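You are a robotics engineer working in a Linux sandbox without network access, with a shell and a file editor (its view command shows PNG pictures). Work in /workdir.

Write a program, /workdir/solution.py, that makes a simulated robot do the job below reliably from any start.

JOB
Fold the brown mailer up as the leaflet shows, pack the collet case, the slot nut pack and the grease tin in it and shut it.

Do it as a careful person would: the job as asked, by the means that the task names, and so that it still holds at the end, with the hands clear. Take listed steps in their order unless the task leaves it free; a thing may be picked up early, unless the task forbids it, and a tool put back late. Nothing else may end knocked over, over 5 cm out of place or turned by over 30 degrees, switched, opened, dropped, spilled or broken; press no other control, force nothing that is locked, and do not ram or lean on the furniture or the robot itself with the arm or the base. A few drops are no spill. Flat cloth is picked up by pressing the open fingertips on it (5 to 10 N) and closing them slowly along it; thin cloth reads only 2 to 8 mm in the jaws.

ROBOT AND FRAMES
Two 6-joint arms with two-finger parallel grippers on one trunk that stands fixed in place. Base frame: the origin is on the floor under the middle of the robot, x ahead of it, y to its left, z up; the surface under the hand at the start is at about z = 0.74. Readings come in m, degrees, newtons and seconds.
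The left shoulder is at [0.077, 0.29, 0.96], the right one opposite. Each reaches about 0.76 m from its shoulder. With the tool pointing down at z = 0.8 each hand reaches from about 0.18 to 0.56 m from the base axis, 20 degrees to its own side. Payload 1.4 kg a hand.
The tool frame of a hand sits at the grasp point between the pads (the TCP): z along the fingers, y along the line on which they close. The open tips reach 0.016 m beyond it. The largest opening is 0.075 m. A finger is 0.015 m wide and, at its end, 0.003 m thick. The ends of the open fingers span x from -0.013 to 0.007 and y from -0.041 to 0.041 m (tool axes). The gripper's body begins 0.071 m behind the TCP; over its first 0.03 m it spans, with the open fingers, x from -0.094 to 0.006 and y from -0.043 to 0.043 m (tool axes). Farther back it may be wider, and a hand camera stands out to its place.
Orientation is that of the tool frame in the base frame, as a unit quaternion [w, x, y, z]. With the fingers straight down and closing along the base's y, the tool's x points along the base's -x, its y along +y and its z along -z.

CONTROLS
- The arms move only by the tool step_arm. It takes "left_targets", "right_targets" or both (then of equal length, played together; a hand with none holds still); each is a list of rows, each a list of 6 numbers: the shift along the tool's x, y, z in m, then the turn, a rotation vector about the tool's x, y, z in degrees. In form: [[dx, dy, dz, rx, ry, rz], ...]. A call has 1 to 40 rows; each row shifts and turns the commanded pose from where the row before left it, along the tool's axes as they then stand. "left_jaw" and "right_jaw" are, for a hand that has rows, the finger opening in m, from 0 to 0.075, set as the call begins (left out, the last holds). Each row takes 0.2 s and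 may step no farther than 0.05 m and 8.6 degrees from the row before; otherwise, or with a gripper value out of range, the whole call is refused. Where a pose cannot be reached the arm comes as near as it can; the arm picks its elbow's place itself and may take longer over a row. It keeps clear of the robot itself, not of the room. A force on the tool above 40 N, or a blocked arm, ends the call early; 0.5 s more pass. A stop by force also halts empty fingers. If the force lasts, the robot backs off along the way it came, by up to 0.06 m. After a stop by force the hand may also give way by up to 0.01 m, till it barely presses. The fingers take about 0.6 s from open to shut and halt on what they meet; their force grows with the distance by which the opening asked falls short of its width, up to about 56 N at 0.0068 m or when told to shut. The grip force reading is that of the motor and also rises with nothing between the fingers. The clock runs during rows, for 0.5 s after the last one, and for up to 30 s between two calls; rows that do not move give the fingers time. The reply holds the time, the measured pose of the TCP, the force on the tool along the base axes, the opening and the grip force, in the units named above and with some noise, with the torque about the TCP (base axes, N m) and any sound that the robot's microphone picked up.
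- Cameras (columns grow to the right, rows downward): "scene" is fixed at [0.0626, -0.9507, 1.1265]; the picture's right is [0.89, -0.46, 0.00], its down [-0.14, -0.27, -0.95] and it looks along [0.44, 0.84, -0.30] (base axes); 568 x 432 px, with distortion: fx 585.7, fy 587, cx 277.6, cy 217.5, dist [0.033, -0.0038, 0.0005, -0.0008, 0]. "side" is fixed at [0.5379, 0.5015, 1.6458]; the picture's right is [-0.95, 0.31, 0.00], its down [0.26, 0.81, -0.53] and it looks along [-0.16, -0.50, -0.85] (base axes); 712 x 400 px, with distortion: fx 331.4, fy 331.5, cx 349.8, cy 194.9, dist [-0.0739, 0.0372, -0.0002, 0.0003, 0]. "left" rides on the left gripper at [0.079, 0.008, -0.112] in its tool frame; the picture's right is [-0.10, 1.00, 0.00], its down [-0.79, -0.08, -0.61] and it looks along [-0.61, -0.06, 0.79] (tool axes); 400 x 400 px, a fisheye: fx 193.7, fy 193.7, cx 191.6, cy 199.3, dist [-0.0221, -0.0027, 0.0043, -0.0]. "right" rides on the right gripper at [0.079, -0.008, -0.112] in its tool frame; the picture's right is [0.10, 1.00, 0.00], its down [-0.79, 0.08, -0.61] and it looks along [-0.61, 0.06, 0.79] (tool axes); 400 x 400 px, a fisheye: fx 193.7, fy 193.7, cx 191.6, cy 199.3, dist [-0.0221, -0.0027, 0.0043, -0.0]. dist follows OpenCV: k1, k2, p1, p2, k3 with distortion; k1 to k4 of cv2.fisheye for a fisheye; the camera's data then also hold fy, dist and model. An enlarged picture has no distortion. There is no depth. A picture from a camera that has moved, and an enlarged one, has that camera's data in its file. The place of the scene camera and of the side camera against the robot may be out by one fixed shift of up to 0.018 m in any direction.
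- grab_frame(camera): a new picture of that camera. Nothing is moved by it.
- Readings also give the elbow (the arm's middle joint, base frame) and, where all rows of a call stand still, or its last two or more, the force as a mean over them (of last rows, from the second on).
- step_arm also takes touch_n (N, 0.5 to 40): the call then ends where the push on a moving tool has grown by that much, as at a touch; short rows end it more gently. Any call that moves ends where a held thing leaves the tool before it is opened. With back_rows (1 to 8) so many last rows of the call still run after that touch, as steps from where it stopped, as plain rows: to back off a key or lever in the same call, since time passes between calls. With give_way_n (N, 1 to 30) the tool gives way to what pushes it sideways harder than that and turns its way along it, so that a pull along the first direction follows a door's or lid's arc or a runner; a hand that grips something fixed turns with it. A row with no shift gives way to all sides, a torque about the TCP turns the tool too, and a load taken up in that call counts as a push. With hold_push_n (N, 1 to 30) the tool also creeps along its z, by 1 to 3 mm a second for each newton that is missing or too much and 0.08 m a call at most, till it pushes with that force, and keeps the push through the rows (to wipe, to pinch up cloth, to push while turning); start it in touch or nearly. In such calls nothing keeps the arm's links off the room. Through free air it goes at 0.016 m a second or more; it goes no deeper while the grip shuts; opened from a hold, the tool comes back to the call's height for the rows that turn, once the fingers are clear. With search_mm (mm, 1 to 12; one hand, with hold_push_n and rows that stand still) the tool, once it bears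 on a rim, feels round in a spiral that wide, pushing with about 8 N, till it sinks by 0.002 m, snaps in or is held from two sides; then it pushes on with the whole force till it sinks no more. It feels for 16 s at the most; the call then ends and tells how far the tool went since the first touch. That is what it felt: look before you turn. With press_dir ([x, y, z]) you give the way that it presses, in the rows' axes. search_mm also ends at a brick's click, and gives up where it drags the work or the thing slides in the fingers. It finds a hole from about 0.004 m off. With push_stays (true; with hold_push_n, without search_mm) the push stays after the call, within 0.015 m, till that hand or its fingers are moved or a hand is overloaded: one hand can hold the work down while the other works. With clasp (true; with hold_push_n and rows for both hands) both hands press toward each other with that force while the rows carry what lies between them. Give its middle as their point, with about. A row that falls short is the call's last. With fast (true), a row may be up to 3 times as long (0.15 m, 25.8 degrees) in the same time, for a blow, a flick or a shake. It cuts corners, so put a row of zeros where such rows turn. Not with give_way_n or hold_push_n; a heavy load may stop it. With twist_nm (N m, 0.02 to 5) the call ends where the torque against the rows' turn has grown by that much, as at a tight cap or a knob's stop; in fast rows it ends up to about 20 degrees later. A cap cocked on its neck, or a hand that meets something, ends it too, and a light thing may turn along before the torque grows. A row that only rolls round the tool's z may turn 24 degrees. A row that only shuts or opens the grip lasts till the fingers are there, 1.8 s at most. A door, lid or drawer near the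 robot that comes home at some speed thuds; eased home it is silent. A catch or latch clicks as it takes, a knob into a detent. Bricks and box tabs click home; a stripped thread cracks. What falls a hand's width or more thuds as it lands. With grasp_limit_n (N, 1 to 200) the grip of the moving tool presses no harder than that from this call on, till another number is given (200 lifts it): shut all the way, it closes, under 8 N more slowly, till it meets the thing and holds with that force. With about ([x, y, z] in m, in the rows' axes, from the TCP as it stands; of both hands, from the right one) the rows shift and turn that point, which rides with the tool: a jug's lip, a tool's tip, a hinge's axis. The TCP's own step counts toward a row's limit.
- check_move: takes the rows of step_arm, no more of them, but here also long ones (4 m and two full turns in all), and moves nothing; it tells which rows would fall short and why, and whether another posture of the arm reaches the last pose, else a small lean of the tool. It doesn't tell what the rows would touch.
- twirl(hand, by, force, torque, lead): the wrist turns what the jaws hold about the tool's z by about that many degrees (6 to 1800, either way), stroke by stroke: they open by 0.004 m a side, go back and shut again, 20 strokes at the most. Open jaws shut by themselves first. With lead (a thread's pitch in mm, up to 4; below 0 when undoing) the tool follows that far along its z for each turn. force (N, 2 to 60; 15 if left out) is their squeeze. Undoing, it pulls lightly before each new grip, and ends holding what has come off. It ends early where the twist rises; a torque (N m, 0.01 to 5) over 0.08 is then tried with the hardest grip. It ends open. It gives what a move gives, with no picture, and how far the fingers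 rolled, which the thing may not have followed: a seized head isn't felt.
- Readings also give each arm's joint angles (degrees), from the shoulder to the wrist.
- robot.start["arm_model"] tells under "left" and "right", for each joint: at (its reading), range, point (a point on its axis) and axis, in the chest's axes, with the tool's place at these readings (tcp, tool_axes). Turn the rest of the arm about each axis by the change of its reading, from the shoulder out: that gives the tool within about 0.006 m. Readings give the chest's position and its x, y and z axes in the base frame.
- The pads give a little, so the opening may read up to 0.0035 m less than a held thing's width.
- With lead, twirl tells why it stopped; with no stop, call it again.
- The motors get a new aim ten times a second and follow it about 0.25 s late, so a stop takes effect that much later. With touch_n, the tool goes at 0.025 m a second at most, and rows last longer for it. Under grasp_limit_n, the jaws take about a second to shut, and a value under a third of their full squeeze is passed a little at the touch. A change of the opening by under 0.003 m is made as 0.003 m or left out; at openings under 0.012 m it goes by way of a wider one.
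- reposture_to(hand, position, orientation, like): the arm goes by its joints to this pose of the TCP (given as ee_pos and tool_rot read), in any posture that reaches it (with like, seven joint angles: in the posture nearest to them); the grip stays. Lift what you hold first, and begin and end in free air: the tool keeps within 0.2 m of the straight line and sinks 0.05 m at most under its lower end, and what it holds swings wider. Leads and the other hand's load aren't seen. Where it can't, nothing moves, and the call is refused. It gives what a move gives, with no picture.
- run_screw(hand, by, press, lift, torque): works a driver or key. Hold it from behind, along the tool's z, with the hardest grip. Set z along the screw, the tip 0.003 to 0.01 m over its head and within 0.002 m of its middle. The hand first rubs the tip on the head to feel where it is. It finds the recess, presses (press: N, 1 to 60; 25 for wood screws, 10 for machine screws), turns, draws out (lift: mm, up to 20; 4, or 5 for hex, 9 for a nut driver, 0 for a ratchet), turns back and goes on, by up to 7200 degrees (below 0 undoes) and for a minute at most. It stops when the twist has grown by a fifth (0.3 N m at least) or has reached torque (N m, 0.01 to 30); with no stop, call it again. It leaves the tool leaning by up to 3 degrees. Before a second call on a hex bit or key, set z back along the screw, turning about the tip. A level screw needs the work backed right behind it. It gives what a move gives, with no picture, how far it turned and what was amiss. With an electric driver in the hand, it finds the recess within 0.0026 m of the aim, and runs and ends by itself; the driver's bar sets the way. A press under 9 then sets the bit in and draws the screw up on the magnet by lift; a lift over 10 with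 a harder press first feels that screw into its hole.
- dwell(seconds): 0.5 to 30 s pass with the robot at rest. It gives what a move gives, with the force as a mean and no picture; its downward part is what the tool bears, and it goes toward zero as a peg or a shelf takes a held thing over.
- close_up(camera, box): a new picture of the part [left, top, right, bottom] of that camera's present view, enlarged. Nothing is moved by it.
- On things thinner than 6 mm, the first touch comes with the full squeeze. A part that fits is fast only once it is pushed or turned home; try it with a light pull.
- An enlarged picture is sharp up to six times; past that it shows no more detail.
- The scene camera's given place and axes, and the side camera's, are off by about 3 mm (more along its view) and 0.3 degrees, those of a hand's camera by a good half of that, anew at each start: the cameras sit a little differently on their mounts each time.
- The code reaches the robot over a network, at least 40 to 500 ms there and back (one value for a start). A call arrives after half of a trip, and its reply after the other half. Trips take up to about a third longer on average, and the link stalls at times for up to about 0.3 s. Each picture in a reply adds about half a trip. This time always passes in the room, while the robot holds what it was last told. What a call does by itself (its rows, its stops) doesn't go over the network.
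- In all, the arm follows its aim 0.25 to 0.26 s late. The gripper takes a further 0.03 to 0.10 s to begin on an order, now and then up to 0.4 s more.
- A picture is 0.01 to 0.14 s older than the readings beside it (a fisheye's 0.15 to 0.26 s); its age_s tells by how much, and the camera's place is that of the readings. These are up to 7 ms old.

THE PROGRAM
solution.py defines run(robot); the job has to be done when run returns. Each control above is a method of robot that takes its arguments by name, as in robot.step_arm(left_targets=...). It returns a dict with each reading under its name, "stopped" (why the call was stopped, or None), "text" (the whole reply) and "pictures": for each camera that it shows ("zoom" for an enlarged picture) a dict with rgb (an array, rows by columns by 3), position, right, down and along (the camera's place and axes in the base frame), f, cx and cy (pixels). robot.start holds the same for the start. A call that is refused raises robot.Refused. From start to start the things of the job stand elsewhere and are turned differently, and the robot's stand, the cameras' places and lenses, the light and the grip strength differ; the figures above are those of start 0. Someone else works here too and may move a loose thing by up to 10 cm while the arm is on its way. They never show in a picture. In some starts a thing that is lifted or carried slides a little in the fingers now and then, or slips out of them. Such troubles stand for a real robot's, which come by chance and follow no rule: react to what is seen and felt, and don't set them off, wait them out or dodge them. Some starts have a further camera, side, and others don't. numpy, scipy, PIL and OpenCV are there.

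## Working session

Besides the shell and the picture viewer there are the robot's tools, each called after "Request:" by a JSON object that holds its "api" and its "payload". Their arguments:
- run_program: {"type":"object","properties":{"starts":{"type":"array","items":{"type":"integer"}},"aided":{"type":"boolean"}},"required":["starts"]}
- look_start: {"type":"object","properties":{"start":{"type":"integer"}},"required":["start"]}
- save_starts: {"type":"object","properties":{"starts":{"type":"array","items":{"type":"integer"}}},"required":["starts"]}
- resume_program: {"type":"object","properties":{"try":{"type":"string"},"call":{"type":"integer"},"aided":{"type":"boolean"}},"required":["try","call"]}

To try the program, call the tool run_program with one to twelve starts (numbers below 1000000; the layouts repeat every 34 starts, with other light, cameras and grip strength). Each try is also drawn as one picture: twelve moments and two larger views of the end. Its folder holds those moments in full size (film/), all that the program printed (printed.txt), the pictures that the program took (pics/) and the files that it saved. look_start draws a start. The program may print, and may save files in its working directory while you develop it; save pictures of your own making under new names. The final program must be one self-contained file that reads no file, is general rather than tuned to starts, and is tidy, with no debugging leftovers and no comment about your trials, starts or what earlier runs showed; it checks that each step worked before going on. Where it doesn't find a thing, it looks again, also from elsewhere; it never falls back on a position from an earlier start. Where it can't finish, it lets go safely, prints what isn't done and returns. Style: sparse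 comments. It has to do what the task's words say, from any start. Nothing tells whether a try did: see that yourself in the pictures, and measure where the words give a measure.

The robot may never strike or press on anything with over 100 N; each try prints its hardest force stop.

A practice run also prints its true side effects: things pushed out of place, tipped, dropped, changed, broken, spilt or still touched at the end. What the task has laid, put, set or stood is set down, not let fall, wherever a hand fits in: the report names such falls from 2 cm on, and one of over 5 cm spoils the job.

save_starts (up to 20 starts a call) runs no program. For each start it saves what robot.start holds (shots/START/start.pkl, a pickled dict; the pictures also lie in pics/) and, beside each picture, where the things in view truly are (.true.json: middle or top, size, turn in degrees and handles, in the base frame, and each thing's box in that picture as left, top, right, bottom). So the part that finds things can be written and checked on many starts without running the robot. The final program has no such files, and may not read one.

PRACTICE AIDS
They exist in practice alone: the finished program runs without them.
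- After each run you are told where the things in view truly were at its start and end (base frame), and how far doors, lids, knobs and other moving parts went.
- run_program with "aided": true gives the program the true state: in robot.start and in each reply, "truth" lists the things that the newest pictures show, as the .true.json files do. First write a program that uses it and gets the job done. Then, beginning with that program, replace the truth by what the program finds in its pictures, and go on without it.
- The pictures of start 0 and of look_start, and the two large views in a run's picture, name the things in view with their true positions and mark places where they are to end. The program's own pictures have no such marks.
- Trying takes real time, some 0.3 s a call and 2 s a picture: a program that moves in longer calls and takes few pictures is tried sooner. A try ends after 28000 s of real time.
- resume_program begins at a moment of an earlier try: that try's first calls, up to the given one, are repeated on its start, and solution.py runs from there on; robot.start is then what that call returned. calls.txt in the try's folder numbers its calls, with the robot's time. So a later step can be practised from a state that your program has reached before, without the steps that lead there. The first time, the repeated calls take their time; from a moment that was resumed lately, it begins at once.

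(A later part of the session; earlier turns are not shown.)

```bash
cd /workdir; cat src/f_move.py
```

```text
# ---------------------------------------------------------------- making room and bringing the mailer round
DIP = 26
DIPS = DIP, 38, 12, 0, -15, -25, -33
BITE = 11
# Places on the flat mailer's edge that a fingertip can push, with the edge's outward direction.
EDGES = [(s * u, v, 90 - s * (90 - normal)) for s in (1, -1) for u, v, normal in (
    (204.2, 0, 0), (140, 76, 0), (140, -76, 0), (125.8, 171, 0), (128, 95.5, 60), (128, -95.5, -60), (104, 196.7, 70),
    (50, -106.6, -90), (40, 257.3, 90))]
# Where the fingers come low while folding.
LANES = [(s * u, v) for s in (1, -1) for u, v in ((235, -25), (235, 35), (170, -75), (170, 60), (160, 170), (0, 260), (110, 260))]


def clasps():
    """Pairs of edge places that face each other, with the direction from the first to the second and the edges' own."""
    for *a, out_a in EDGES:
        for *b, out_b in EDGES:
            way = np.degrees(np.arctan2(b[1] - a[1], b[0] - a[0]))
            skews = wrap(A([out_a + 180, out_b]) - way)
            if abs(skews).max() < 24 and a != b:
                yield A([(*a, 0), (*b, 0)]), way, skews


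def distance_to(states, spots):
    """For each cell of the table, how far it is from the mailer in these states and from fingers at these spots."""
    free = np.ones(GRID.shape[:2], 'u1')
    for state in states:
        for outline in np.split(rims(state)[0], CUTS):
            cv2.fillPoly(free, [cells(outline)[:, ::-1].copy()], 0)
    for spot in spots:
        cv2.circle(free, cells(spot)[::-1].tolist(), 35 // CELL, 0, -1)
    return cv2.distanceTransform(free, cv2.DIST_L2, 5) * CELL


class Station:
    """Where the mailer may lie for a step: ranges of x and y, and spheres round it (u, v, z, radius) that must clear the room."""

    def __init__(self, bench, xs, ys, outposts, wish):
        self.bench, self.outposts = bench, A(outposts, float)
        self.xs, self.ys = np.maximum(xs, bench.near + 85), np.minimum(ys, bench.left - 250)
        places = [A([x, y, -90]) for x in np.linspace(*self.xs, 5) for y in np.linspace(*self.ys, 12)]
        self.goal = max(places, key=lambda place: self.room(place) - np.linalg.norm((place[:2] - wish[:2]) * (.3, .06)))

    def room(self, state):
        centres = self.outposts[:, :3] @ Rz(state[2]).T + (*state[:2], 0)
        return min((self.bench.room(centres) - self.outposts[:, 3]).min(), 22)

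    def suits(self, state):
        x, y, yaw = state[:3]
        return (self.xs[0] - 5 < x < self.xs[1] + 9 and self.ys[0] - 18 < y < self.ys[1] + 10 and abs(yaw + 90) < 4.5
                and self.room(state) > self.room(self.goal) - 9)


class Mover(Job):
    def find(self, thing, arm=None):
        """Make sure where a thing lies: from where the arm stands, else in the last views, else by looking around."""
        def seen(views):
            return thing.refine(views, allowed, thing.place) or thing.refine(views, allowed, thing.search(views, allowed))

        allowed = self.bench.on_table(GRID) & (self.bench.off_leaflet(GRID) > 5)
        if seen([self.look(arm)] if arm else self.views):
            return
        targets = [(x, y, 0) for y in (-250, 300, 0, -450) for x in (400, 520)]
        for target in targets if thing.place is None else [thing.place, *targets]:
            hand = self.left if target[1] > self.centre[1] else self.right
            poses = [self.sight(hand, target, *sight) for sight in SIGHTS]
            pose = max(poses, key=lambda pose: min(self.ease(hand, pose, floor=60), 25))
            if self.ease(hand, pose, floor=60) > 10:
                self.travel({self.other(hand): self.rest(self.other(hand))})
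                self.travel({hand: pose}, rest=2)
                if seen([self.look(hand)]):
                    return
        raise Trouble(f'the {thing.name} is not to be found')

    def grasp(self, thing, place, heading, dip, height=0, push=0):
        """Jaws across a thing, the camera toward `heading`; the tool point is the middle of its underside."""
        R = askew(heading - 90, 0, heading, dip)
        at = TIP + R.T @ Rz(heading) @ A([(-15 - thing.berth[1]) * max(dip / DIP, -.5), 0, BITE - thing.size[2]])
        return Pose(place + UP * height, R, at, -push * UP)

    def grasp_ease(self, arm, thing, place, heading, dip):
        others = [other for other in self.things if other is not thing and other.place is not None]
        low = self.ease(arm, self.grasp(thing, place, heading, dip), jaw=thing.size[1] + 22, things=others)
        low = min(low, arm.side * place[1] + 110)
        return low if low < -10 else min(low, self.ease(arm, self.grasp(thing, place, heading, dip, 60)))

    def best_grasp(self, thing, dips):
        """The arm, heading and dip that take a thing most freely, and how freely."""
        def merit(arm, heading, dip):
            ease = min(self.grasp_ease(arm, thing, thing.place, heading, dip), 22)
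            return ease - abs(dip - DIP) / 12 - abs(heading - 180) / 90 + arm.side * (thing.place[1] - 30) / 80

        headings = range(60, 301, 20) if thing.round else (thing.yaw % 360, (thing.yaw + 180) % 360)
        best = max(product(self.arms, headings, dips), key=lambda grasp: merit(*grasp))
        return best, self.grasp_ease(best[0], thing, thing.place, *best[1:])

    def holds(self, arm, thing):
        return thing.size[1] - 2.7 < arm.width < thing.size[1] + 3

    def carry(self, arm, thing, *waypoints, **options):
        if self.holds(arm, thing):
            self.rig.move(arm, *waypoints, **options)
        if not self.holds(arm, thing):
            thing.upset = True
            raise Trouble(f'the {thing.name} is not in the hand')

    def take(self, arm, thing, heading, dip, height):
        """Go down on a thing, making sure by sight and by touch that it has stayed where it was, and lift it."""
        rig, place = self.rig, thing.place
        rig.move(arm, self.grasp(thing, place, heading, dip, 22), speed=60, rest=1)
        rig.settle(arm)
        view = self.look(arm)
        tell(self, f'again {thing.name} {thing.bare(view):.2f}')
        still = thing.bare(view) < .12
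        if not still and thing.refine([view], self.bench.on_table(GRID), place):
            still = np.linalg.norm(thing.place - place) < 8
        if not still:
            raise Trouble('it has moved')
        rig.move(arm, self.grasp(thing, place, heading, dip), speed=30)
        tell(self, f'high {(arm.pose()[0] - arm.pose(arm.goal)[0])[2]:.1f}', arm)
        if (arm.pose()[0] - arm.pose(arm.goal)[0])[2] > 5:
            raise Trouble('a finger has come down on it')
        rig.grip(arm, thing.size[1] - 4.5, 5)
        self.carry(arm, thing, self.grasp(thing, place, heading, dip, height), speed=60)

    def pick_up(self, thing, dips, height, by_ends=False, least=3):
        """Look at a thing from close by, take it and lift it; returns arm, heading and dip, or None if no grasp is free."""
        thing.name_sides(by_ends)
        for _ in range(8):
            (arm, heading, dip), ease = self.best_grasp(thing, dips)
            if ease < least:
                return None
            place, yaw, width = thing.place, thing.yaw, thing.size[1]
            self.travel({self.other(arm): self.rest(self.other(arm))})
            with suppress(Trouble):
                self.travel({arm: self.grasp(thing, place, heading, dip, 60)}, {arm: width + 22}, rest=2)
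            self.find(thing, arm)
            turn = 0 if thing.round else wrap(2 * (thing.yaw - yaw)) / 2
            if np.linalg.norm(thing.place - place) > 15 or abs(turn) > 15 or thing.size[1] != width:
                continue
            try:
                self.take(arm, thing, heading + turn, dip, height)
                return arm, heading + turn, dip
            except Trouble as trouble:
                print(f'picking up the {thing.name}: {trouble}')
                thing.upset = True
                if 'reach' in str(trouble):
                    least = min(ease + 4, 22)
            if self.holds(arm, thing):
                self.put_down(arm, thing, dip)
            else:
                self.back_off()
            self.find(thing, arm)
        raise Trouble(f'the {thing.name} cannot be picked up')

    def put_down(self, arm, thing, dip):
        """Lower a thing to the table where it is, if the hand still has it, and lift the hand."""
        at, (p, R) = self.grasp(thing, UP, 0, dip).at, arm.pose(arm.goal)
        thing.place, thing.yaw = (p + R @ at) * (1, 1, 0), np.degrees(np.arctan2(R[1, 0], R[0, 0]))
        if self.holds(arm, thing):
            low = Pose(thing.place, R, at)
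            with suppress(Trouble):
                self.rig.move(arm, low, Pose(thing.place, R, at, -3 * UP), speed=25)
            self.rig.move(arm, low, jaw=thing.size[1] + 16, rest=3)
        self.rig.move(arm, Pose(thing.place + UP * 60, R, at), speed=60, rest=2)

    def park(self, thing, now, later):
        """Set a thing down where it is out of the way now and, if it can be, later as well."""
        tries = (self.pick_up(thing, DIPS, 40, by_ends, least) for least in (3, -10) for by_ends in (False, True))
        held = next(filter(None, tries), None)
        if not held:
            raise Trouble(f'the {thing.name} is out of reach')
        arm, heading, dip = held
        start, apart = thing.place, np.full(now.shape, 130.)
        for other in self.things:
            if other is not thing and other.place is not None:
                apart = np.minimum(apart, np.linalg.norm(GRID - other.place, axis=2))
        merit = np.minimum(later, 75) + apart / 3 - np.linalg.norm(GRID - start, axis=2) / 25
        merit += np.minimum(self.bench.room(GRID), 130) / 6
        merit[(now < thing.radius + 18) | (apart < 85) | ~self.bench.on_table(GRID, thing.radius + 15)] = -np.inf
        spots, merit = GRID[::4, ::4].reshape(-1, 3), merit[::4, ::4].ravel()
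        order = np.argsort(-merit)[:np.isfinite(merit).sum()]
        choices = ((spot, turn, bow) for spot in spots[order] for turn in 180 + A([0, -35, -70, 35]) * arm.side
                   if min(self.grasp_ease(arm, thing, spot, turn, d) for d in (dip, DIP)) > 14 for bow in (0, 50, 100))
        for spot, turn, bow in choices:
            shares = np.linspace(0, 1, 10)[1:]
            places = A([start + (spot - start) * s - ALONG * bow * sin(180 * s ** .6) for s in shares])
            way = [self.grasp(thing, place, heading + (turn - heading) * s, dip, 40) for place, s in zip(places, shares)]
            room = self.bench.room(places + UP * 40).min()
            if room > thing.radius and min(self.ease(arm, pose, jaw=thing.size[1]) for pose in way) > 2:
                break
        else:
            spot, turn, way = start, heading, [self.grasp(thing, start, heading, dip, 40)]
        with suppress(Trouble):
            self.carry(arm, thing, *way, self.grasp(thing, spot, turn, dip, 12), speed=90, rest=0)
        self.put_down(arm, thing, dip)
        self.find(thing, arm)
        if spot is start:
            raise Trouble(f'there is no room to put the {thing.name} aside')

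    def clear(self, now, later):
        """Move aside whatever lies in the area needed now; True if anything had to be moved."""
        moved = False
        for _ in range(8):
            blocking = [thing for thing in self.things if now[tuple(cells(thing.place))] < thing.radius + 6]
            if not blocking:
                return moved
            self.park(max(blocking, key=lambda thing: self.best_grasp(thing, (DIP, 12))[1]), now, later)
            moved = True
        raise Trouble('the things cannot be got out of the way')

    def span(self):
        """Jaw opening for sliding the mailer: narrower once the lid stands, to keep the hands off its wings."""
        return 44 if self.angles['back'] > 30 else 75

    def pad(self, arm, clasp, state, dip, gap=0, height=0, down=0., squeeze=0., pull=NO_FORCE):
        """The outer finger's pad against the flat mailer's edge."""
        (spots, way, skews), axes, k = clasp, Rz(state[2]), self.arms.index(arm)
        R = Rz(skews[k]) @ askew(way + 90 + 90 * arm.side, np.degrees(9.2 / self.span()), way - 90, dip)
        inward = arm.side * unit(spots[1] - spots[0])
        place = (*state[:2], height) + axes @ (spots[k] - inward * gap) - ALONG * max(height - 10, 0) / 3
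        return Pose(place, axes @ R, fingertip(R, -inward, self.span()), axes @ inward * squeeze + pull - down * UP)

    def stroke(self, clasp, path):
        """How far along a path this clasp can take the mailer, and each hand's dip."""
        def reach(arm, dip):
            for k, state in enumerate(path):
                pose, askance = self.pad(arm, clasp, state, dip, 8), abs(wrap(state[2] + clasp[1] + 90))
                if askance > 48 or not self.bench.on_table(pose.place, 12) or self.ease(arm, pose) < 9:
                    return k
            return len(path)

        best = [max((reach(arm, dip), -dip) for dip in (3, 14, 26)) for arm in self.arms]
        return min(best)[0] - 1, [-dip for _, dip in best]

    def routes(self, goal):
        """Ways to the goal on which the mailer clears the leaflet and the wall, the shortest first."""
        def middle(state):
            return A([*(state[:2] + (Rz(state[2]) @ MIDDLE)[:2]), state[2]])

        def room(path):
            return min(self.bench.room(outline @ Rz(yaw).T + (x, y, 0)).min() for x, y, yaw in path)

        outline, start, end = rims(flat(0, 0, 0))[0][::4], middle(self.state), middle(goal)
        end[2] = start[2] + wrap(end[2] - start[2])
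        turns = [start[:2], end[:2], *product(np.minimum((400, 440), self.bench.wall - 238), end[1] + np.arange(-40, 121, 40))]
        ways = [[start, end], *([start, (*turn, start[2]), (*turn, end[2]), end] for turn in turns)]
        ways += [[start, (*turn, (start[2] + end[2]) / 2), end] for turn in turns[2:]]
        paths = []
        for way in map(A, ways):
            path = [start]
            for a, b in zip(way, way[1:]):
                path += list(np.linspace(a, b, 1 + int(np.ceil(np.linalg.norm((b - a) / (25, 25, 7)))))[1:])
            paths.append(A([(*(point[:2] - (Rz(point[2]) @ MIDDLE)[:2]), point[2]) for point in path]))
        least = min(room(paths[0][[0, -1]]) - 2, 10)
        return sorted((path for path in paths if room(path) > least), key=len)

    def plan(self, goal):
        """The strokes that bring the mailer to its goal: each a clasp, the dips and a path."""
        def merit(clasp, steps, _):
            slips = self.slips.count(clasp[0].tolist())
            return steps > 0, steps - abs(clasp[2]).max() / 10 - 5 * slips + 3 * (steps == len(path) - 1)

        plans = []
        for path in self.routes(goal):
            strokes = []
            while len(path) > 1:
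                choices = [(clasp, *self.stroke(clasp, path)) for clasp in clasps()]
                clasp, steps, dips = max(choices, key=lambda choice: merit(*choice))
                if steps < 1:
                    break
                strokes.append((clasp, dips, path[:steps + 1]))
                path = path[steps:]
            else:
                plans.append(strokes)
                if len(strokes) == 1 or len(plans) == 3:
                    break
        if not plans:
            raise Trouble('the mailer cannot be brought within reach')
        return min(plans, key=len)

    def drag(self, clasp, dips, path):
        """Clasp the flat mailer between two finger pads and slide it along a path."""
        def hands(state, *how, pulls=(NO_FORCE, NO_FORCE)):
            return {arm: self.pad(arm, clasp, state, dip, *how, pull=pull) for arm, dip, pull in zip(self.arms, dips, pulls)}

        def through(*stages, **options):
            return self.rig.lines({arm: [stage[arm] for stage in stages] for arm in self.arms}, **options)

        here, end = path[0], path[-1]
        self.travel(hands(here, 9, 45), {arm: self.span() for arm in self.arms})
        through(hands(here, 9, 10), rest=0)
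        through(hands(here, 9, 0), hands(here, 9, 0, 3), speed=25)
        through(hands(here, 0, 0, 3, 2), hands(here, 0, 0, 2, 6), speed=25)
        for a, b in zip(path, path[1:]):
            tips = [arm.point(pose.at) for arm, pose in hands(a).items()]
            if np.linalg.norm(tips[1] - tips[0]) < np.linalg.norm(clasp[0][1] - clasp[0][0]) - 32:
                raise Trouble('a finger slips off the edge')
            steps = (*(b - a)[:2], 0) + clasp[0] @ (Rz(b[2]) - Rz(a[2])).T
            through(hands(b, 0, 0, 1, 6, pulls=[.8 * step / (np.linalg.norm(step) + 2) for step in steps]), speed=60, rest=0)
            self.locate(np.r_[b, self.state[3:]])
        through(hands(end, 0, 0, .8, 5), hands(end, 0, 2, 0, 1), hands(end, 10, 4), hands(end, 14, 45), speed=50)

    def choose_stations(self):
        """Where the mailer is to lie while its long walls are raised, for its ears and sides, and for packing."""
        first = Station(self.bench, (376, 388), (20, 75),
                        ((126, 202, 86, 22), (235, 60, 20, 10), (140, 105, 0, 5), (77, 257, 0, 0)), (384, 35))
        second = Station(self.bench, (362, 386), (20, 135),
                         ((274, 85, 58, 22), (335, 22, 42, 22), (356, 35, 179, 52), (374, 15, 171, 52)), first.goal)
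        third = Station(self.bench, (390, 394), (20, 70),
                        ((228, 23, 72, 22), (283, 73, 176, 26), (308, 23, 212, 52)), (392, 35))
        self.stations = first, second, third

    def square_up(self, station):
        """Slide the mailer, one or both long walls raised, by the ends of its flat sides."""
        def slide():
            def room(arm, dip):
                poses = [self.pad(arm, clasp, state, dip, 12, height) for state in path for height in (0, 45)]
                return min(15, *(self.room(arm, pose, self.span()) for pose in poses))

            clasp = A([(-204.2, 0, 0), (204.2, 0, 0)]), 0, (0, 0)
            steps = np.linalg.norm((self.state[:3] - station.goal) / (25, 25, 7))
            path = np.linspace(self.state[:3], station.goal, 2 + int(steps))
            self.drag(clasp, [max((3, 14, 26, 36), key=lambda dip: room(arm, dip)) for arm in self.arms], path)

        if all(abs(self.angles['outer' + end]) + abs(self.angles['top' + end] + self.angles['inner' + end]) < 7 for end in 'LR'):
            self.attempt('squaring the mailer up', slide, {wall: (self.angles[wall], 4) for wall in ('back', 'front')},
                         lambda: station.suits(self.state), 2, needed=False)

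    def make_way(self):
        """Put aside what is in the way, or else slide the mailer on by one stroke; True once all is in place."""
        goal, second = (station.goal for station in self.stations[:2])
        lanes = [(x, y, 0) + Rz(yaw) @ (u, v, 0) for x, y, yaw in (goal, second) for u, v in LANES]
        for thing in self.things:
            self.find(thing)
        if self.stations[0].suits(self.state):
            self.work_area = distance_to([self.state, flat(*second)], lanes)
            return not self.clear(self.work_area, self.work_area)
        strokes = self.plan(goal)
        areas = [([flat(*state) for state in path],
                  [self.pad(arm, clasp, state, 0, 8).place for state in path for arm in self.arms])
                 for clasp, _, path in strokes]
        later = distance_to(sum((area[0] for area in areas), [flat(*second)]), sum((area[1] for area in areas), lanes))
        if not self.clear(distance_to(*areas[0]), later):
            self.aimed = strokes[0]
            self.drag(*strokes[0])

    def arrange(self):
        """Bring the mailer before the robot with its lid away from it, and put the things out of the way."""
        self.choose_stations()
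        troubles = 0
        for _ in range(24):
            self.aimed = None
            try:
                if self.make_way():
                    return
            except Trouble as trouble:
                print(f'bringing the mailer into place: {trouble}')
                self.back_off()
                troubles += 1
                if troubles > 8:
                    break
            self.inspect()
            if self.aimed and (abs(wrap(self.state[:3] - self.aimed[2][-1])) > (20, 20, 8)).any():
                self.slips.append(self.aimed[0][0].tolist())
        raise Trouble('the mailer cannot be brought into place')
```

```bash
cd /workdir; cat src/h_pack.py; grep -n "def square_box" -A40 src/g_fold.py; grep -n "def shim" -A14 src/g_fold.py; cat dev/aid.py
```

```text
# ---------------------------------------------------------------- packing
class Packer(Folder):
    def over_berth(self, arm, thing, height, back=0, aside=0, push=0):
        """A thing over its berth, or aside toward the arm; the aim allows for the arm sinking toward its own side."""
        R = self.axes @ Ry(thing.tilt) @ askew(180, 0, -90, DIP)
        u = -aside * arm.side if aside else thing.berth[0] + 3.5 * arm.side
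        place = self.centre + self.axes @ (u, thing.berth[1] - back, height)
        return Pose(place, R, self.grasp(thing, place, 0, DIP).at, -push * UP)

    def inside(self, thing):
        return (abs((thing.place - self.centre) @ self.axes)[:2] < (75, 45)).all()

    def packed(self, thing):
        """Whether its place is in the box and the last views show its colour there."""
        shown = sum(view.overlap(view.colours[thing.colour], [thing.outline(view, *thing.place[:2], thing.yaw)])
                    for view in self.views)
        tell(self, f'{thing.name} shown {shown}')
        return shown > 40 and self.inside(thing)

    def fetch(self, thing):
        """Bring a thing to just above its berth; returns the hand that has it there, if any."""
        held = self.pick_up(thing, (DIP,), 45)
        if not held:
            return self.park(thing, self.work_area, self.work_area)
        arm = held[0]
        over = partial(self.over_berth, arm, thing)
        try:
            self.travel({arm: over(50, 12, 190)})
            self.carry(arm, thing, over(78, 12, 160), over(76, 12), over(62, 3), over(40), speed=70)
            return arm
        except Trouble as trouble:
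            print(f'carrying the {thing.name}: {trouble}')
        if self.holds(arm, thing):
            self.shift(arm, UP * max(90 - arm.point()[2], 0), speed=60)
            self.rig.move(arm, over(80, 12, 190), speed=60)
            self.put_down(arm, thing, DIP)
        else:
            thing.place = arm.point() * (1, 1, 0)
            self.back_off()
        self.find(thing, arm)

    def stow(self, thing):
        """Set a thing down in its berth; one that should be in the box and does not show there is looked for."""
        if self.inside(thing):
            return self.find(thing)
        rig, arm = self.rig, self.fetch(thing)
        if arm:
            over, floor = partial(self.over_berth, arm, thing), 3 + thing.size[1] / 2 * abs(sin(thing.tilt))
            with suppress(Trouble):
                rig.settle(arm)
                rig.move(arm, over(floor + 10), speed=50, rest=0)
                rig.move(arm, over(floor), over(floor, push=3), speed=25)
            tell(self, 'down', arm, over(0).at * [1, arm.side, 1])
            thing.place, thing.yaw = over(0).place, self.state[2] + 90
            rig.move(arm, over(floor), jaw=thing.size[1] + 6, rest=3)
            rig.move(arm, over(40), over(70, 8), speed=60, rest=0)
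            rig.move(arm, over(90, 20, 190))

    def pack(self):
        for thing in self.things:
            self.attempt(f'packing the {thing.name}', lambda: self.stow(thing), None, lambda: self.packed(thing), 7, needed=False)
            if not self.inside(thing):
                raise Trouble(f'the {thing.name} is not in the mailer')
            tell(self, str(where(self)))
403:    def square_box(self):
404-        station = self.stations[2]
405-        self.attempt('squaring the box up', lambda: self.carry_box(station.goal), None,
406-                     lambda: station.suits(self.state), 2, needed=False)
407-
408-    def stand(self, least, *names):
409-        return all(self.angles[name] > least for name in names)
410-
411-    def keep_upright(self, least):
412-        self.attempt('setting the walls upright', self.erect, {'back': (81, 6), 'front': (82, 6)},
413-                     lambda: self.stand(least, 'back', 'front'), 2, needed=False)
414-
415-    def fold_front(self):
416-        self.attempt('raising the front wall', self.raise_front, {'front': (82, 12), 'front earL': (0, 10)},
417-                     lambda: self.stand(70, 'front'), 7)
418-
419-    def fold_back(self):
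420-        def step():
421-            self.square_up(self.stations[0])
422-            self.raise_back()
423-
424-        self.attempt('raising the back wall', step, {'back': (81, 12), 'lid': (0, 6), 'wingL': (0, 10)},
425-                     lambda: self.stand(70, 'back'), 7)
426-
427-    def fold_ears(self):
428-        def ear(arm, wall):
429-            return f'{wall} ear{END[arm.side]}'
430-
431-        def unfolded(arm):
432-            return [wall for wall in ('back', 'front') if not self.stand(least - 4 * (wall == 'front'), ear(arm, wall))]
433-
434-        def step(arm):
435-            self.square_up(self.stations[1])
436-            self.hold_base(self.other(arm))
437-            for wall in unfolded(arm):
438-                self.fold_ear(arm, wall)
439-            self.leave_base(self.other(arm))
440-
441-        for least in (75, 75, 70, 65):
442-            for arm in self.arms:
443-                expected = {'back': (74, 6), 'front': (77, 6), **{ear(arm, wall): (82, 10) for wall in unfolded(arm)}}
252:    def shim(self, arm, out=0, height=0, push=0, v=-40):
253-        """Shut fingers laid across the top of a side wall."""
254-        return self.at(arm, (-85 - out, v, 59.5 + height), ACROSS, TIP - UP * 9, -push * UP)
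255-
256-    def hold_wall(self, arm):
257-        """Bear on the top of a locked side; returns the holding pose."""
258-        poses = [self.shim(arm, 0, 0, push, 0) for push in (0, 3, 15)]
259-        self.travel({arm: self.shim(arm, 15, 35, 0, 0)}, {arm: 0})
260-        self.rig.move(arm, self.shim(arm, 0, 8, 0, 0), speed=60, rest=0)
261-        self.rig.move(arm, *poses, speed=25)
262-        tell(self, 'wall held', arm, TIP - UP * 9)
263-        return poses[-1]
264-
265-    def seat_tabs(self, arm):
266-        """With the other hand already on its wall, press both sides down till their tabs are right through the slots."""


# ---------------------------------------------------------------- practice aids
import pickle, json, time
np.set_printoptions(precision=1, suppress=True, linewidth=200)
SHORT = {'front wall': 'front', 'back wall': 'back', 'lid': 'lid', 'tuck flap': 'tuck'}
for _w, _e in (('left', 'L'), ('right', 'R')):
    SHORT.update({f'{_w} front ear': 'front ear' + _e, f'{_w} back ear': 'back ear' + _e, f'{_w} lid wing': 'wing' + _e,
                  f'{_w} outer wall': 'outer' + _e, f'{_w} wall top': 'top' + _e, f'{_w} inner wall': 'inner' + _e})
def true_state(reading):
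    th = {t['name']: t for t in reading.get('truth', [])}; m = th.get('brown mailer')
    ang = {SHORT[n[13:]]: t['now'] for n, t in th.items() if 'now' in t and n[13:] in SHORT}
    if m is None: return None, None, ang, th
    c = A(m['centre']) * 1000 - TABLE; yaw = m['yaw']; fr = panel_frames(ang); num = 0
    for n, t in th.items():
        k = SHORT.get(n[13:])
        if k and 'pivot' in t and k[:3] in ('out', 'top') and (k[0] == 'o' or 'outer' + k[-1] in ang):
            R, s = fr[k]; l = R @ [*PANELS[k][1], 0] + s; d = A(t['pivot']) * 1000 - TABLE - c
            num += complex(d[0], d[1]) * complex(l[0], l[1]).conjugate()
    if abs(num) > 1e4: yaw = yaw + np.clip(wrap(np.degrees(np.angle(num)) - yaw), -.5, .5)
    B = Rz(yaw); loc = lambda n, k: (A(th['brown mailer ' + n][k]) * 1000 - TABLE - A([c[0], c[1], 0])) @ B
    for w, sg in (('back', 1), ('front', -1)):
        for e in ('left', 'right'):
            if w not in ang and f'brown mailer {e} {w} ear' in th:
                a = A(th[f'brown mailer {e} {w} ear']['axis']) @ B * (1 if e == 'left' else -1); ang[w] = np.degrees(np.arctan2(a[2] * sg, a[1]))
    for e in ('left', 'right'):
        if f'brown mailer {e} lid wing' in th:
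            a = A(th[f'brown mailer {e} lid wing']['axis']) @ B * (1 if e == 'left' else -1); tot = np.degrees(np.arctan2(a[2], a[1]))
            if 'back' in ang and 'lid' not in ang: ang['lid'] = wrap(tot - ang['back'])
            if 'lid' in ang and 'back' not in ang: ang['back'] = wrap(tot - ang['lid'])
    return c, yaw, dict(sorted(ang.items(), key=lambda i: NAMES.index(i[0]))), th
def tell(job, tag='', arm=None, at=TIP, last={}):
    c, yaw, ang, th = true_state(job.rig.reading); s = ''
    if arm is not None: s = f' at {job.local(arm, A(at, float)).round().astype(int)} F {(-arm.force @ job.axes * [arm.side, 1, 1]).round().astype(int)} w{arm.width:.1f}'
    print(f'[{job.rig.n}] {tag}{s} |', '' if c is None else f'{c[0]:.0f},{c[1]:.0f} y{yaw:.1f} t{th["brown mailer"]["tilt"]}',
          ' '.join(f"{k.replace('front ear', 'fe').replace('back ear', 'be')}={v:.0f}" for k, v in ang.items() if abs(v - last.get(k, 0)) > 1.2)); last.update({k: v for k, v in ang.items() if abs(v - last.get(k, 0)) > 1.2})
def see(job):
    c, yaw, ang, th = true_state(job.rig.reading)
    if c is not None: job.centre, job.axes = A([c[0], c[1], 0]), Rz(yaw)
    job.angles.update(ang)
    for t in job.things:
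        if t.name in th: t.place, t.yaw = (A(th[t.name]['centre']) * 1000 - TABLE) * [1, 1, 0], th[t.name]['yaw']
def where(job):
    c, yaw, ang, th = true_state(job.rig.reading); c, B = (job.centre, job.axes) if c is None else (c * [1, 1, 0], Rz(yaw))
    return {t.name[:4]: ((((A(th[t.name]['centre']) * 1000 - TABLE) - c) @ B).round().astype(int).tolist(), th[t.name]['tilt']) for t in job.things if t.name in th}
_call = Rig.call; NEAR = []; JOB = []
_row = Arm.row
def _watched(self, q, *a):
    if JOB and JOB[0].bench:
        c, r = hull(self.side, q + self.fix[:6], self.jaw); g = JOB[0].bench.room(c) - r; NEAR.append((g.min(), self.name, g.argmin()))
    return _row(self, q, *a)
Arm.row = _watched
def _counted(self, control, **k):
    r = _call(self, control, **k); self.n += 1
    if 'left_ee_pos' in r: self.reading = r
    if NEAR:
        g, name, i = min(NEAR); NEAR.clear()
        if g < 6: print(f'  [{self.n}] near {name} sphere {i} {g:.0f}')
    if r.get('stopped'): print(f'  [{self.n}] stopped:', r['stopped'][:110])
    odd = [l for l in r.get('text', '').split('\n') if l.strip() and not l.startswith(('t:', 'left_', 'right_', 'chest', 'left joints allow', 'right joints allow', 'truth', 'stops so far'))]
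    if odd and control not in ('close_up', 'grab_frame') and not r.get('stopped') and (control != 'check_move' or 'fall short' in r['text'] or 'heard' in r['text']): print(f'  [{self.n}] text:', ' / '.join(odd).replace('out of reach, approached as far as the arm can', 'short')[:200])
    snd = [l for l in r.get('text', '').split('\n') if re.search('click|sound|thud|hear', l)]
    if snd and r.get('stopped'): print(f'  [{self.n}] SOUND', snd[0][:100])
    self.bad += bool(r.get('stopped') or 'out of reach' in r.get('text', '') or 'fall short' in r.get('text', ''))
    if self.bad > 14: raise SystemExit
    return r
Rig.call = _counted; Rig.n = 0; Rig.bad = 0
def snap(job, cam='scene', P=(0, 30, 50), half=170, name=None):
    c = job.cams.get(cam) or job.cams['scene']; cam = cam if cam in job.cams else 'scene'
    d = (job.centre + job.axes @ A(P, float) + TABLE) / 1000 - c['position']; z = d @ c['along']
    x = d @ c['right'] / z * c['f'] + c['cx']; y = d @ c['down'] / z * c['f'] + c['cy']; r = half / 1000 / z * c['f']; H, W = c['rgb'].shape[:2]
    im = job.rig.call('close_up', camera=cam, box=[int(max(0, x - r)), int(max(0, y - r * .75)), int(min(W, x + r)), int(min(H, y + r * .75))])['pictures']['zoom']['rgb']
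    job.snaps.append(cv2.putText(cv2.resize(im, (480, 360), interpolation=cv2.INTER_AREA), f'{job.rig.n} {name or ""}', (4, 16), 0, .55, (255, 255, 0), 1))
    S = job.snaps + [job.snaps[0] * 0] * (-len(job.snaps) % 3)
    cv2.imwrite('snaps.png', np.vstack([np.hstack(S[i:i + 3]) for i in range(0, len(S), 3)])[..., ::-1])
def save(job, tag):
    d = dict(arms=[{k: v for k, v in a.__dict__.items() if k != 'sent'} for a in job.arms], things=[t.__dict__ for t in job.things], bench=job.bench.__dict__, n=job.rig.n, cams=job.cams,
             rest={k: v for k, v in job.__dict__.items() if k in ('state', 'work_area', 'gauge', 'slips')})
    pickle.dump(d, open(f'state_{tag}.pkl', 'wb')); print(f'== saved {tag} at call {job.rig.n} t={job.rig.reading["t"]:.0f}')
def begin(robot, run=None, tag=None):
    st = robot.start
    if run: robot.start = pickle.load(open('/workdir/shots/9/start.pkl', 'rb'))
    job = Closer(robot); job.rig.reading = st; JOB.append(job); job.snaps = []; job.gauge = np.zeros(3); job.cams = {k: v for k, v in st.get('pictures', {}).items() if k in ('scene', 'side')}
    if run:
        d = pickle.load(open(f'/workdir/runs/{run}/state_{tag}.pkl', 'rb')); job.rig.n = d['n']; job.cams = d['cams']; job.rig.reading = robot.start = st
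        for o, v in zip([*job.arms, *job.things], d['arms'] + d['things']): o.__dict__.update(v)
        for a, v in zip(job.arms, d['arms']): a.balance = v.get('balance')
        job.bench = Bench.__new__(Bench); job.bench.__dict__.update(d['bench']); job.__dict__.update(d['rest']); job.locate(job.state); job.choose_stations()
        job.locked = {a for a in job.arms if job.side_angles(a).sum() > 255}
        if 'left_ee_pos' in st:
            for a in job.arms: a.read(st)
    return job
def compare(job, tag='seen'):
    c, yaw, ang, th = true_state(job.rig.reading)
    if c is None: return print(f'[{job.rig.n}] {tag}', job.state[:3], {k: round(v) for k, v in job.angles.items() if abs(v) > 3})
    e = job.state[:3] - (*c[:2], yaw); e[2] = wrap(e[2])
    print(f'[{job.rig.n}] {tag} {job.state[:3]} err {e}', ' '.join(f"{k.replace('front ear', 'fe').replace('back ear', 'be')}={v:.0f}/{job.angles[k]:.0f}" for k, v in ang.items() if abs(v - job.angles[k]) > 3))
def spy(cls, name, after):
    f = getattr(cls, name)
    def g(self, *a, **k):
        r = f(self, *a, **k); after(self, r, *a); return r
    setattr(cls, name, g)
def _found(job, r, t, arm=None):
    th = true_state(job.rig.reading)[3]
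    if arm and t.name in th: print(f'[{job.rig.n}] {t.name[:6]} {t.place[:2]} err {t.place[:2] - A(th[t.name]["centre"][:2]) * 1000} {0 if t.round else wrap(2 * (t.yaw - th[t.name]["yaw"])) / 2:.0f}')
spy(Job, 'inspect', lambda job, r, *a: compare(job)); spy(Mover, 'find', _found)
spy(Mover, 'drag', lambda job, r, c, d, p: tell(job, f'drag {c[0][:, :2].round().astype(int).tolist()} {d} {p[0]} -> {p[-1]}'))
def zoom(job, arm, P, half, size=720):
    c = job.rig.call('grab_frame', camera=arm.name)['pictures'][arm.name]
    d = (job.centre + job.axes @ A(P, float) + TABLE) / 1000 - c['position']; x, y, z = d @ c['right'], d @ c['down'], d @ c['along']
    r = np.hypot(x, y); th = np.arctan2(r, z); u, v = c['cx'] + c['f'] * th * x / r, c['cy'] + c['f'] * th * y / r; h = half / 1000 / np.linalg.norm(d) * c['f']
    im = job.rig.call('close_up', camera=arm.name, box=[int(max(0, u - h)), int(max(0, v - h)), int(min(400, u + h)), int(min(400, v + h))])['pictures']['zoom']
    job.zooms = getattr(job, 'zooms', []) + [cv2.resize(im['rgb'], (size, size))]; cv2.imwrite('zooms.png', np.hstack(job.zooms)[..., ::-1]); return im
STAGES = dict(s='survey', a='arrange', f='fold_front', b='fold_back', e='fold_ears', w='fold_sides', p='pack', z='shut')
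def play(robot, stages='safbewpz', run=None, tag=None, fresh=True):
    import traceback
    job = begin(robot, run, tag)
    try:
        if run and fresh:
            for a in job.arms: a.reset(); a.adrift = True
            job.inspect()
        for k in stages:
            getattr(job, STAGES[k])()
            if k == 's': compare(job); job.choose_stations(); print('stations', *(s.goal for s in job.stations))
            save(job, k)
        if 'z' in stages: job.back_off(); job.withdraw()
    except Exception as e:
        print('FAILED', repr(e), [(f.name, f.lineno) for f in traceback.extract_tb(e.__traceback__)][1:]); tell(job)
    except SystemExit: print('too many stops')
    sys.stdout.flush(); open('log.txt', 'w').write(''.join(LOG)); _print(''.join(LOG[-3:])[-400:])
    return job
import sys, builtins, io
LOG = []; _print = builtins.print
def print(*a, **k):
    b = io.StringIO(); _print(*a, **k, file=b); LOG.append(b.getvalue()); open('log.txt', 'a').write(b.getvalue())
def follow(job, base={}):
    c, yaw, ang, th = true_state(job.rig.reading); now = A([c[0], c[1], yaw]); base.setdefault('d', job.state[:3] - now)
    job.locate(np.r_[now + base['d'], job.state[3:]])
def fine(job, arm, tag):
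    ang = true_state(job.rig.reading)[2]; e = END[arm.side]; o, t, i = (ang.get(k + e, np.nan) for k in SIDE)
    u = -93.2 - 53.1 * cos(o) - 6.8 * cos(o + t) - 54.4 * cos(o + t + i); z = 1.5 + 53.1 * sin(o) + 6.8 * sin(o + t) + 54.4 * sin(o + t + i)
    print(f'[{job.rig.n}] {tag} at {job.local(arm).round().astype(int)} Fz{-arm.force[2]:.0f} w{arm.width:.1f} g{job.rig.reading[arm.name + "_gripper_force"]} | {o} {t} {i} tab {u:.2f} {z:.2f} f{ang.get("front", 0):.0f} b{ang.get("back", 0):.0f}')
def verbose(lo=0, hi=9999, pics=True):
    c0 = Rig.call
    def c(self, control, **k):
        r = c0(self, control, **k)
        if control not in ('grab_frame', 'close_up', 'check_move') and lo <= self.n <= hi:
            print(self.n, control[:4], [len(v) for v in k.values() if isinstance(v, list)], *(f'{a.name[0]} F{a.force.round().astype(int)} p{a.point().round().astype(int)} q{a.q.round().astype(int)}' for a in self.arms if a.name + '_targets' in k or r['stopped']))
        if pics and control == 'step_arm' and (r['stopped'] or 'leant' in r['text']):
            ims = []
            for cam in ('scene', 'side'):
                with suppress(Exception): ims.append(cv2.resize(self.robot.grab_frame(camera=cam)['pictures'][cam]['rgb'], (640, 440)))
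            cv2.imwrite(f'stop{self.n}.png', np.hstack(ims)[..., ::-1])
            if lo <= self.n <= hi: raise SystemExit
        return r
    Rig.call = c
```

```bash
cd /workdir; ls runs | tail -5; ls runs/*181*; for d in runs/*181*/*/; do echo "== $d"; cat $d/printed.txt | head -20; done
```

```text
181_start623
181_start624
181_start626
181_start631
181_start633
runs/138_start181:
calls.txt
film
film.png
log.txt
pics
printed.txt
solution.py
state_a.pkl
state_b.pkl
state_e.pkl
state_f.pkl
state_p.pkl
state_s.pkl
state_w.pkl
state_z.pkl

runs/181_start568:
calls.txt
film
film.png
log.txt
pics
printed.txt
solution.py
state_a.pkl
state_b.pkl
state_e.pkl
state_f.pkl
state_p.pkl
state_s.pkl
state_w.pkl

runs/181_start623:
calls.txt
film
film.png
log.txt
pics
printed.txt
solution.py
state_a.pkl
state_b.pkl
state_e.pkl
state_f.pkl
state_p.pkl
state_s.pkl
state_w.pkl

runs/181_start624:
calls.txt
film
film.png
log.txt
pics
printed.txt
solution.py
state_a.pkl
state_b.pkl
state_e.pkl
state_f.pkl
state_p.pkl
state_s.pkl
state_w.pkl
state_z.pkl

runs/181_start626:
calls.txt
film
film.png
log.txt
pics
printed.txt
solution.py
state_a.pkl
state_b.pkl
state_e.pkl
state_f.pkl
state_p.pkl
state_s.pkl
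state_w.pkl

runs/181_start631:
calls.txt
film
film.png
log.txt
pics
printed.txt
solution.py
state_a.pkl
state_b.pkl
state_e.pkl
state_f.pkl
state_p.pkl
state_s.pkl
state_w.pkl
state_z.pkl

runs/181_start633:
calls.txt
film
film.png
log.txt
pics
printed.txt
solution.py
state_a.pkl
state_b.pkl
state_e.pkl
state_f.pkl
state_p.pkl
state_s.pkl
state_w.pkl
== runs/138_start181/film/
== runs/138_start181/pics/
== runs/181_start568/film/
== runs/181_start568/pics/
== runs/181_start623/film/
== runs/181_start623/pics/
== runs/181_start624/film/
== runs/181_start624/pics/
== runs/181_start626/film/
== runs/181_start626/pics/
== runs/181_start631/film/
== runs/181_start631/pics/
== runs/181_start633/film/
== runs/181_start633/pics/cat: runs/138_start181/film//printed.txt: No such file or directory
cat: runs/138_start181/pics//printed.txt: No such file or directory
cat: runs/181_start568/film//printed.txt: No such file or directory
cat: runs/181_start568/pics//printed.txt: No such file or directory
cat: runs/181_start623/film//printed.txt: No such file or directory
cat: runs/181_start623/pics//printed.txt: No such file or directory
cat: runs/181_start624/film//printed.txt: No such file or directory
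cat: runs/181_start624/pics//printed.txt: No such file or directory
cat: runs/181_start626/film//printed.txt: No such file or directory
cat: runs/181_start626/pics//printed.txt: No such file or directory
cat: runs/181_start631/film//printed.txt: No such file or directory
cat: runs/181_start631/pics//printed.txt: No such file or directory
cat: runs/181_start633/film//printed.txt: No such file or directory
cat: runs/181_start633/pics//printed.txt: No such file or directory
```

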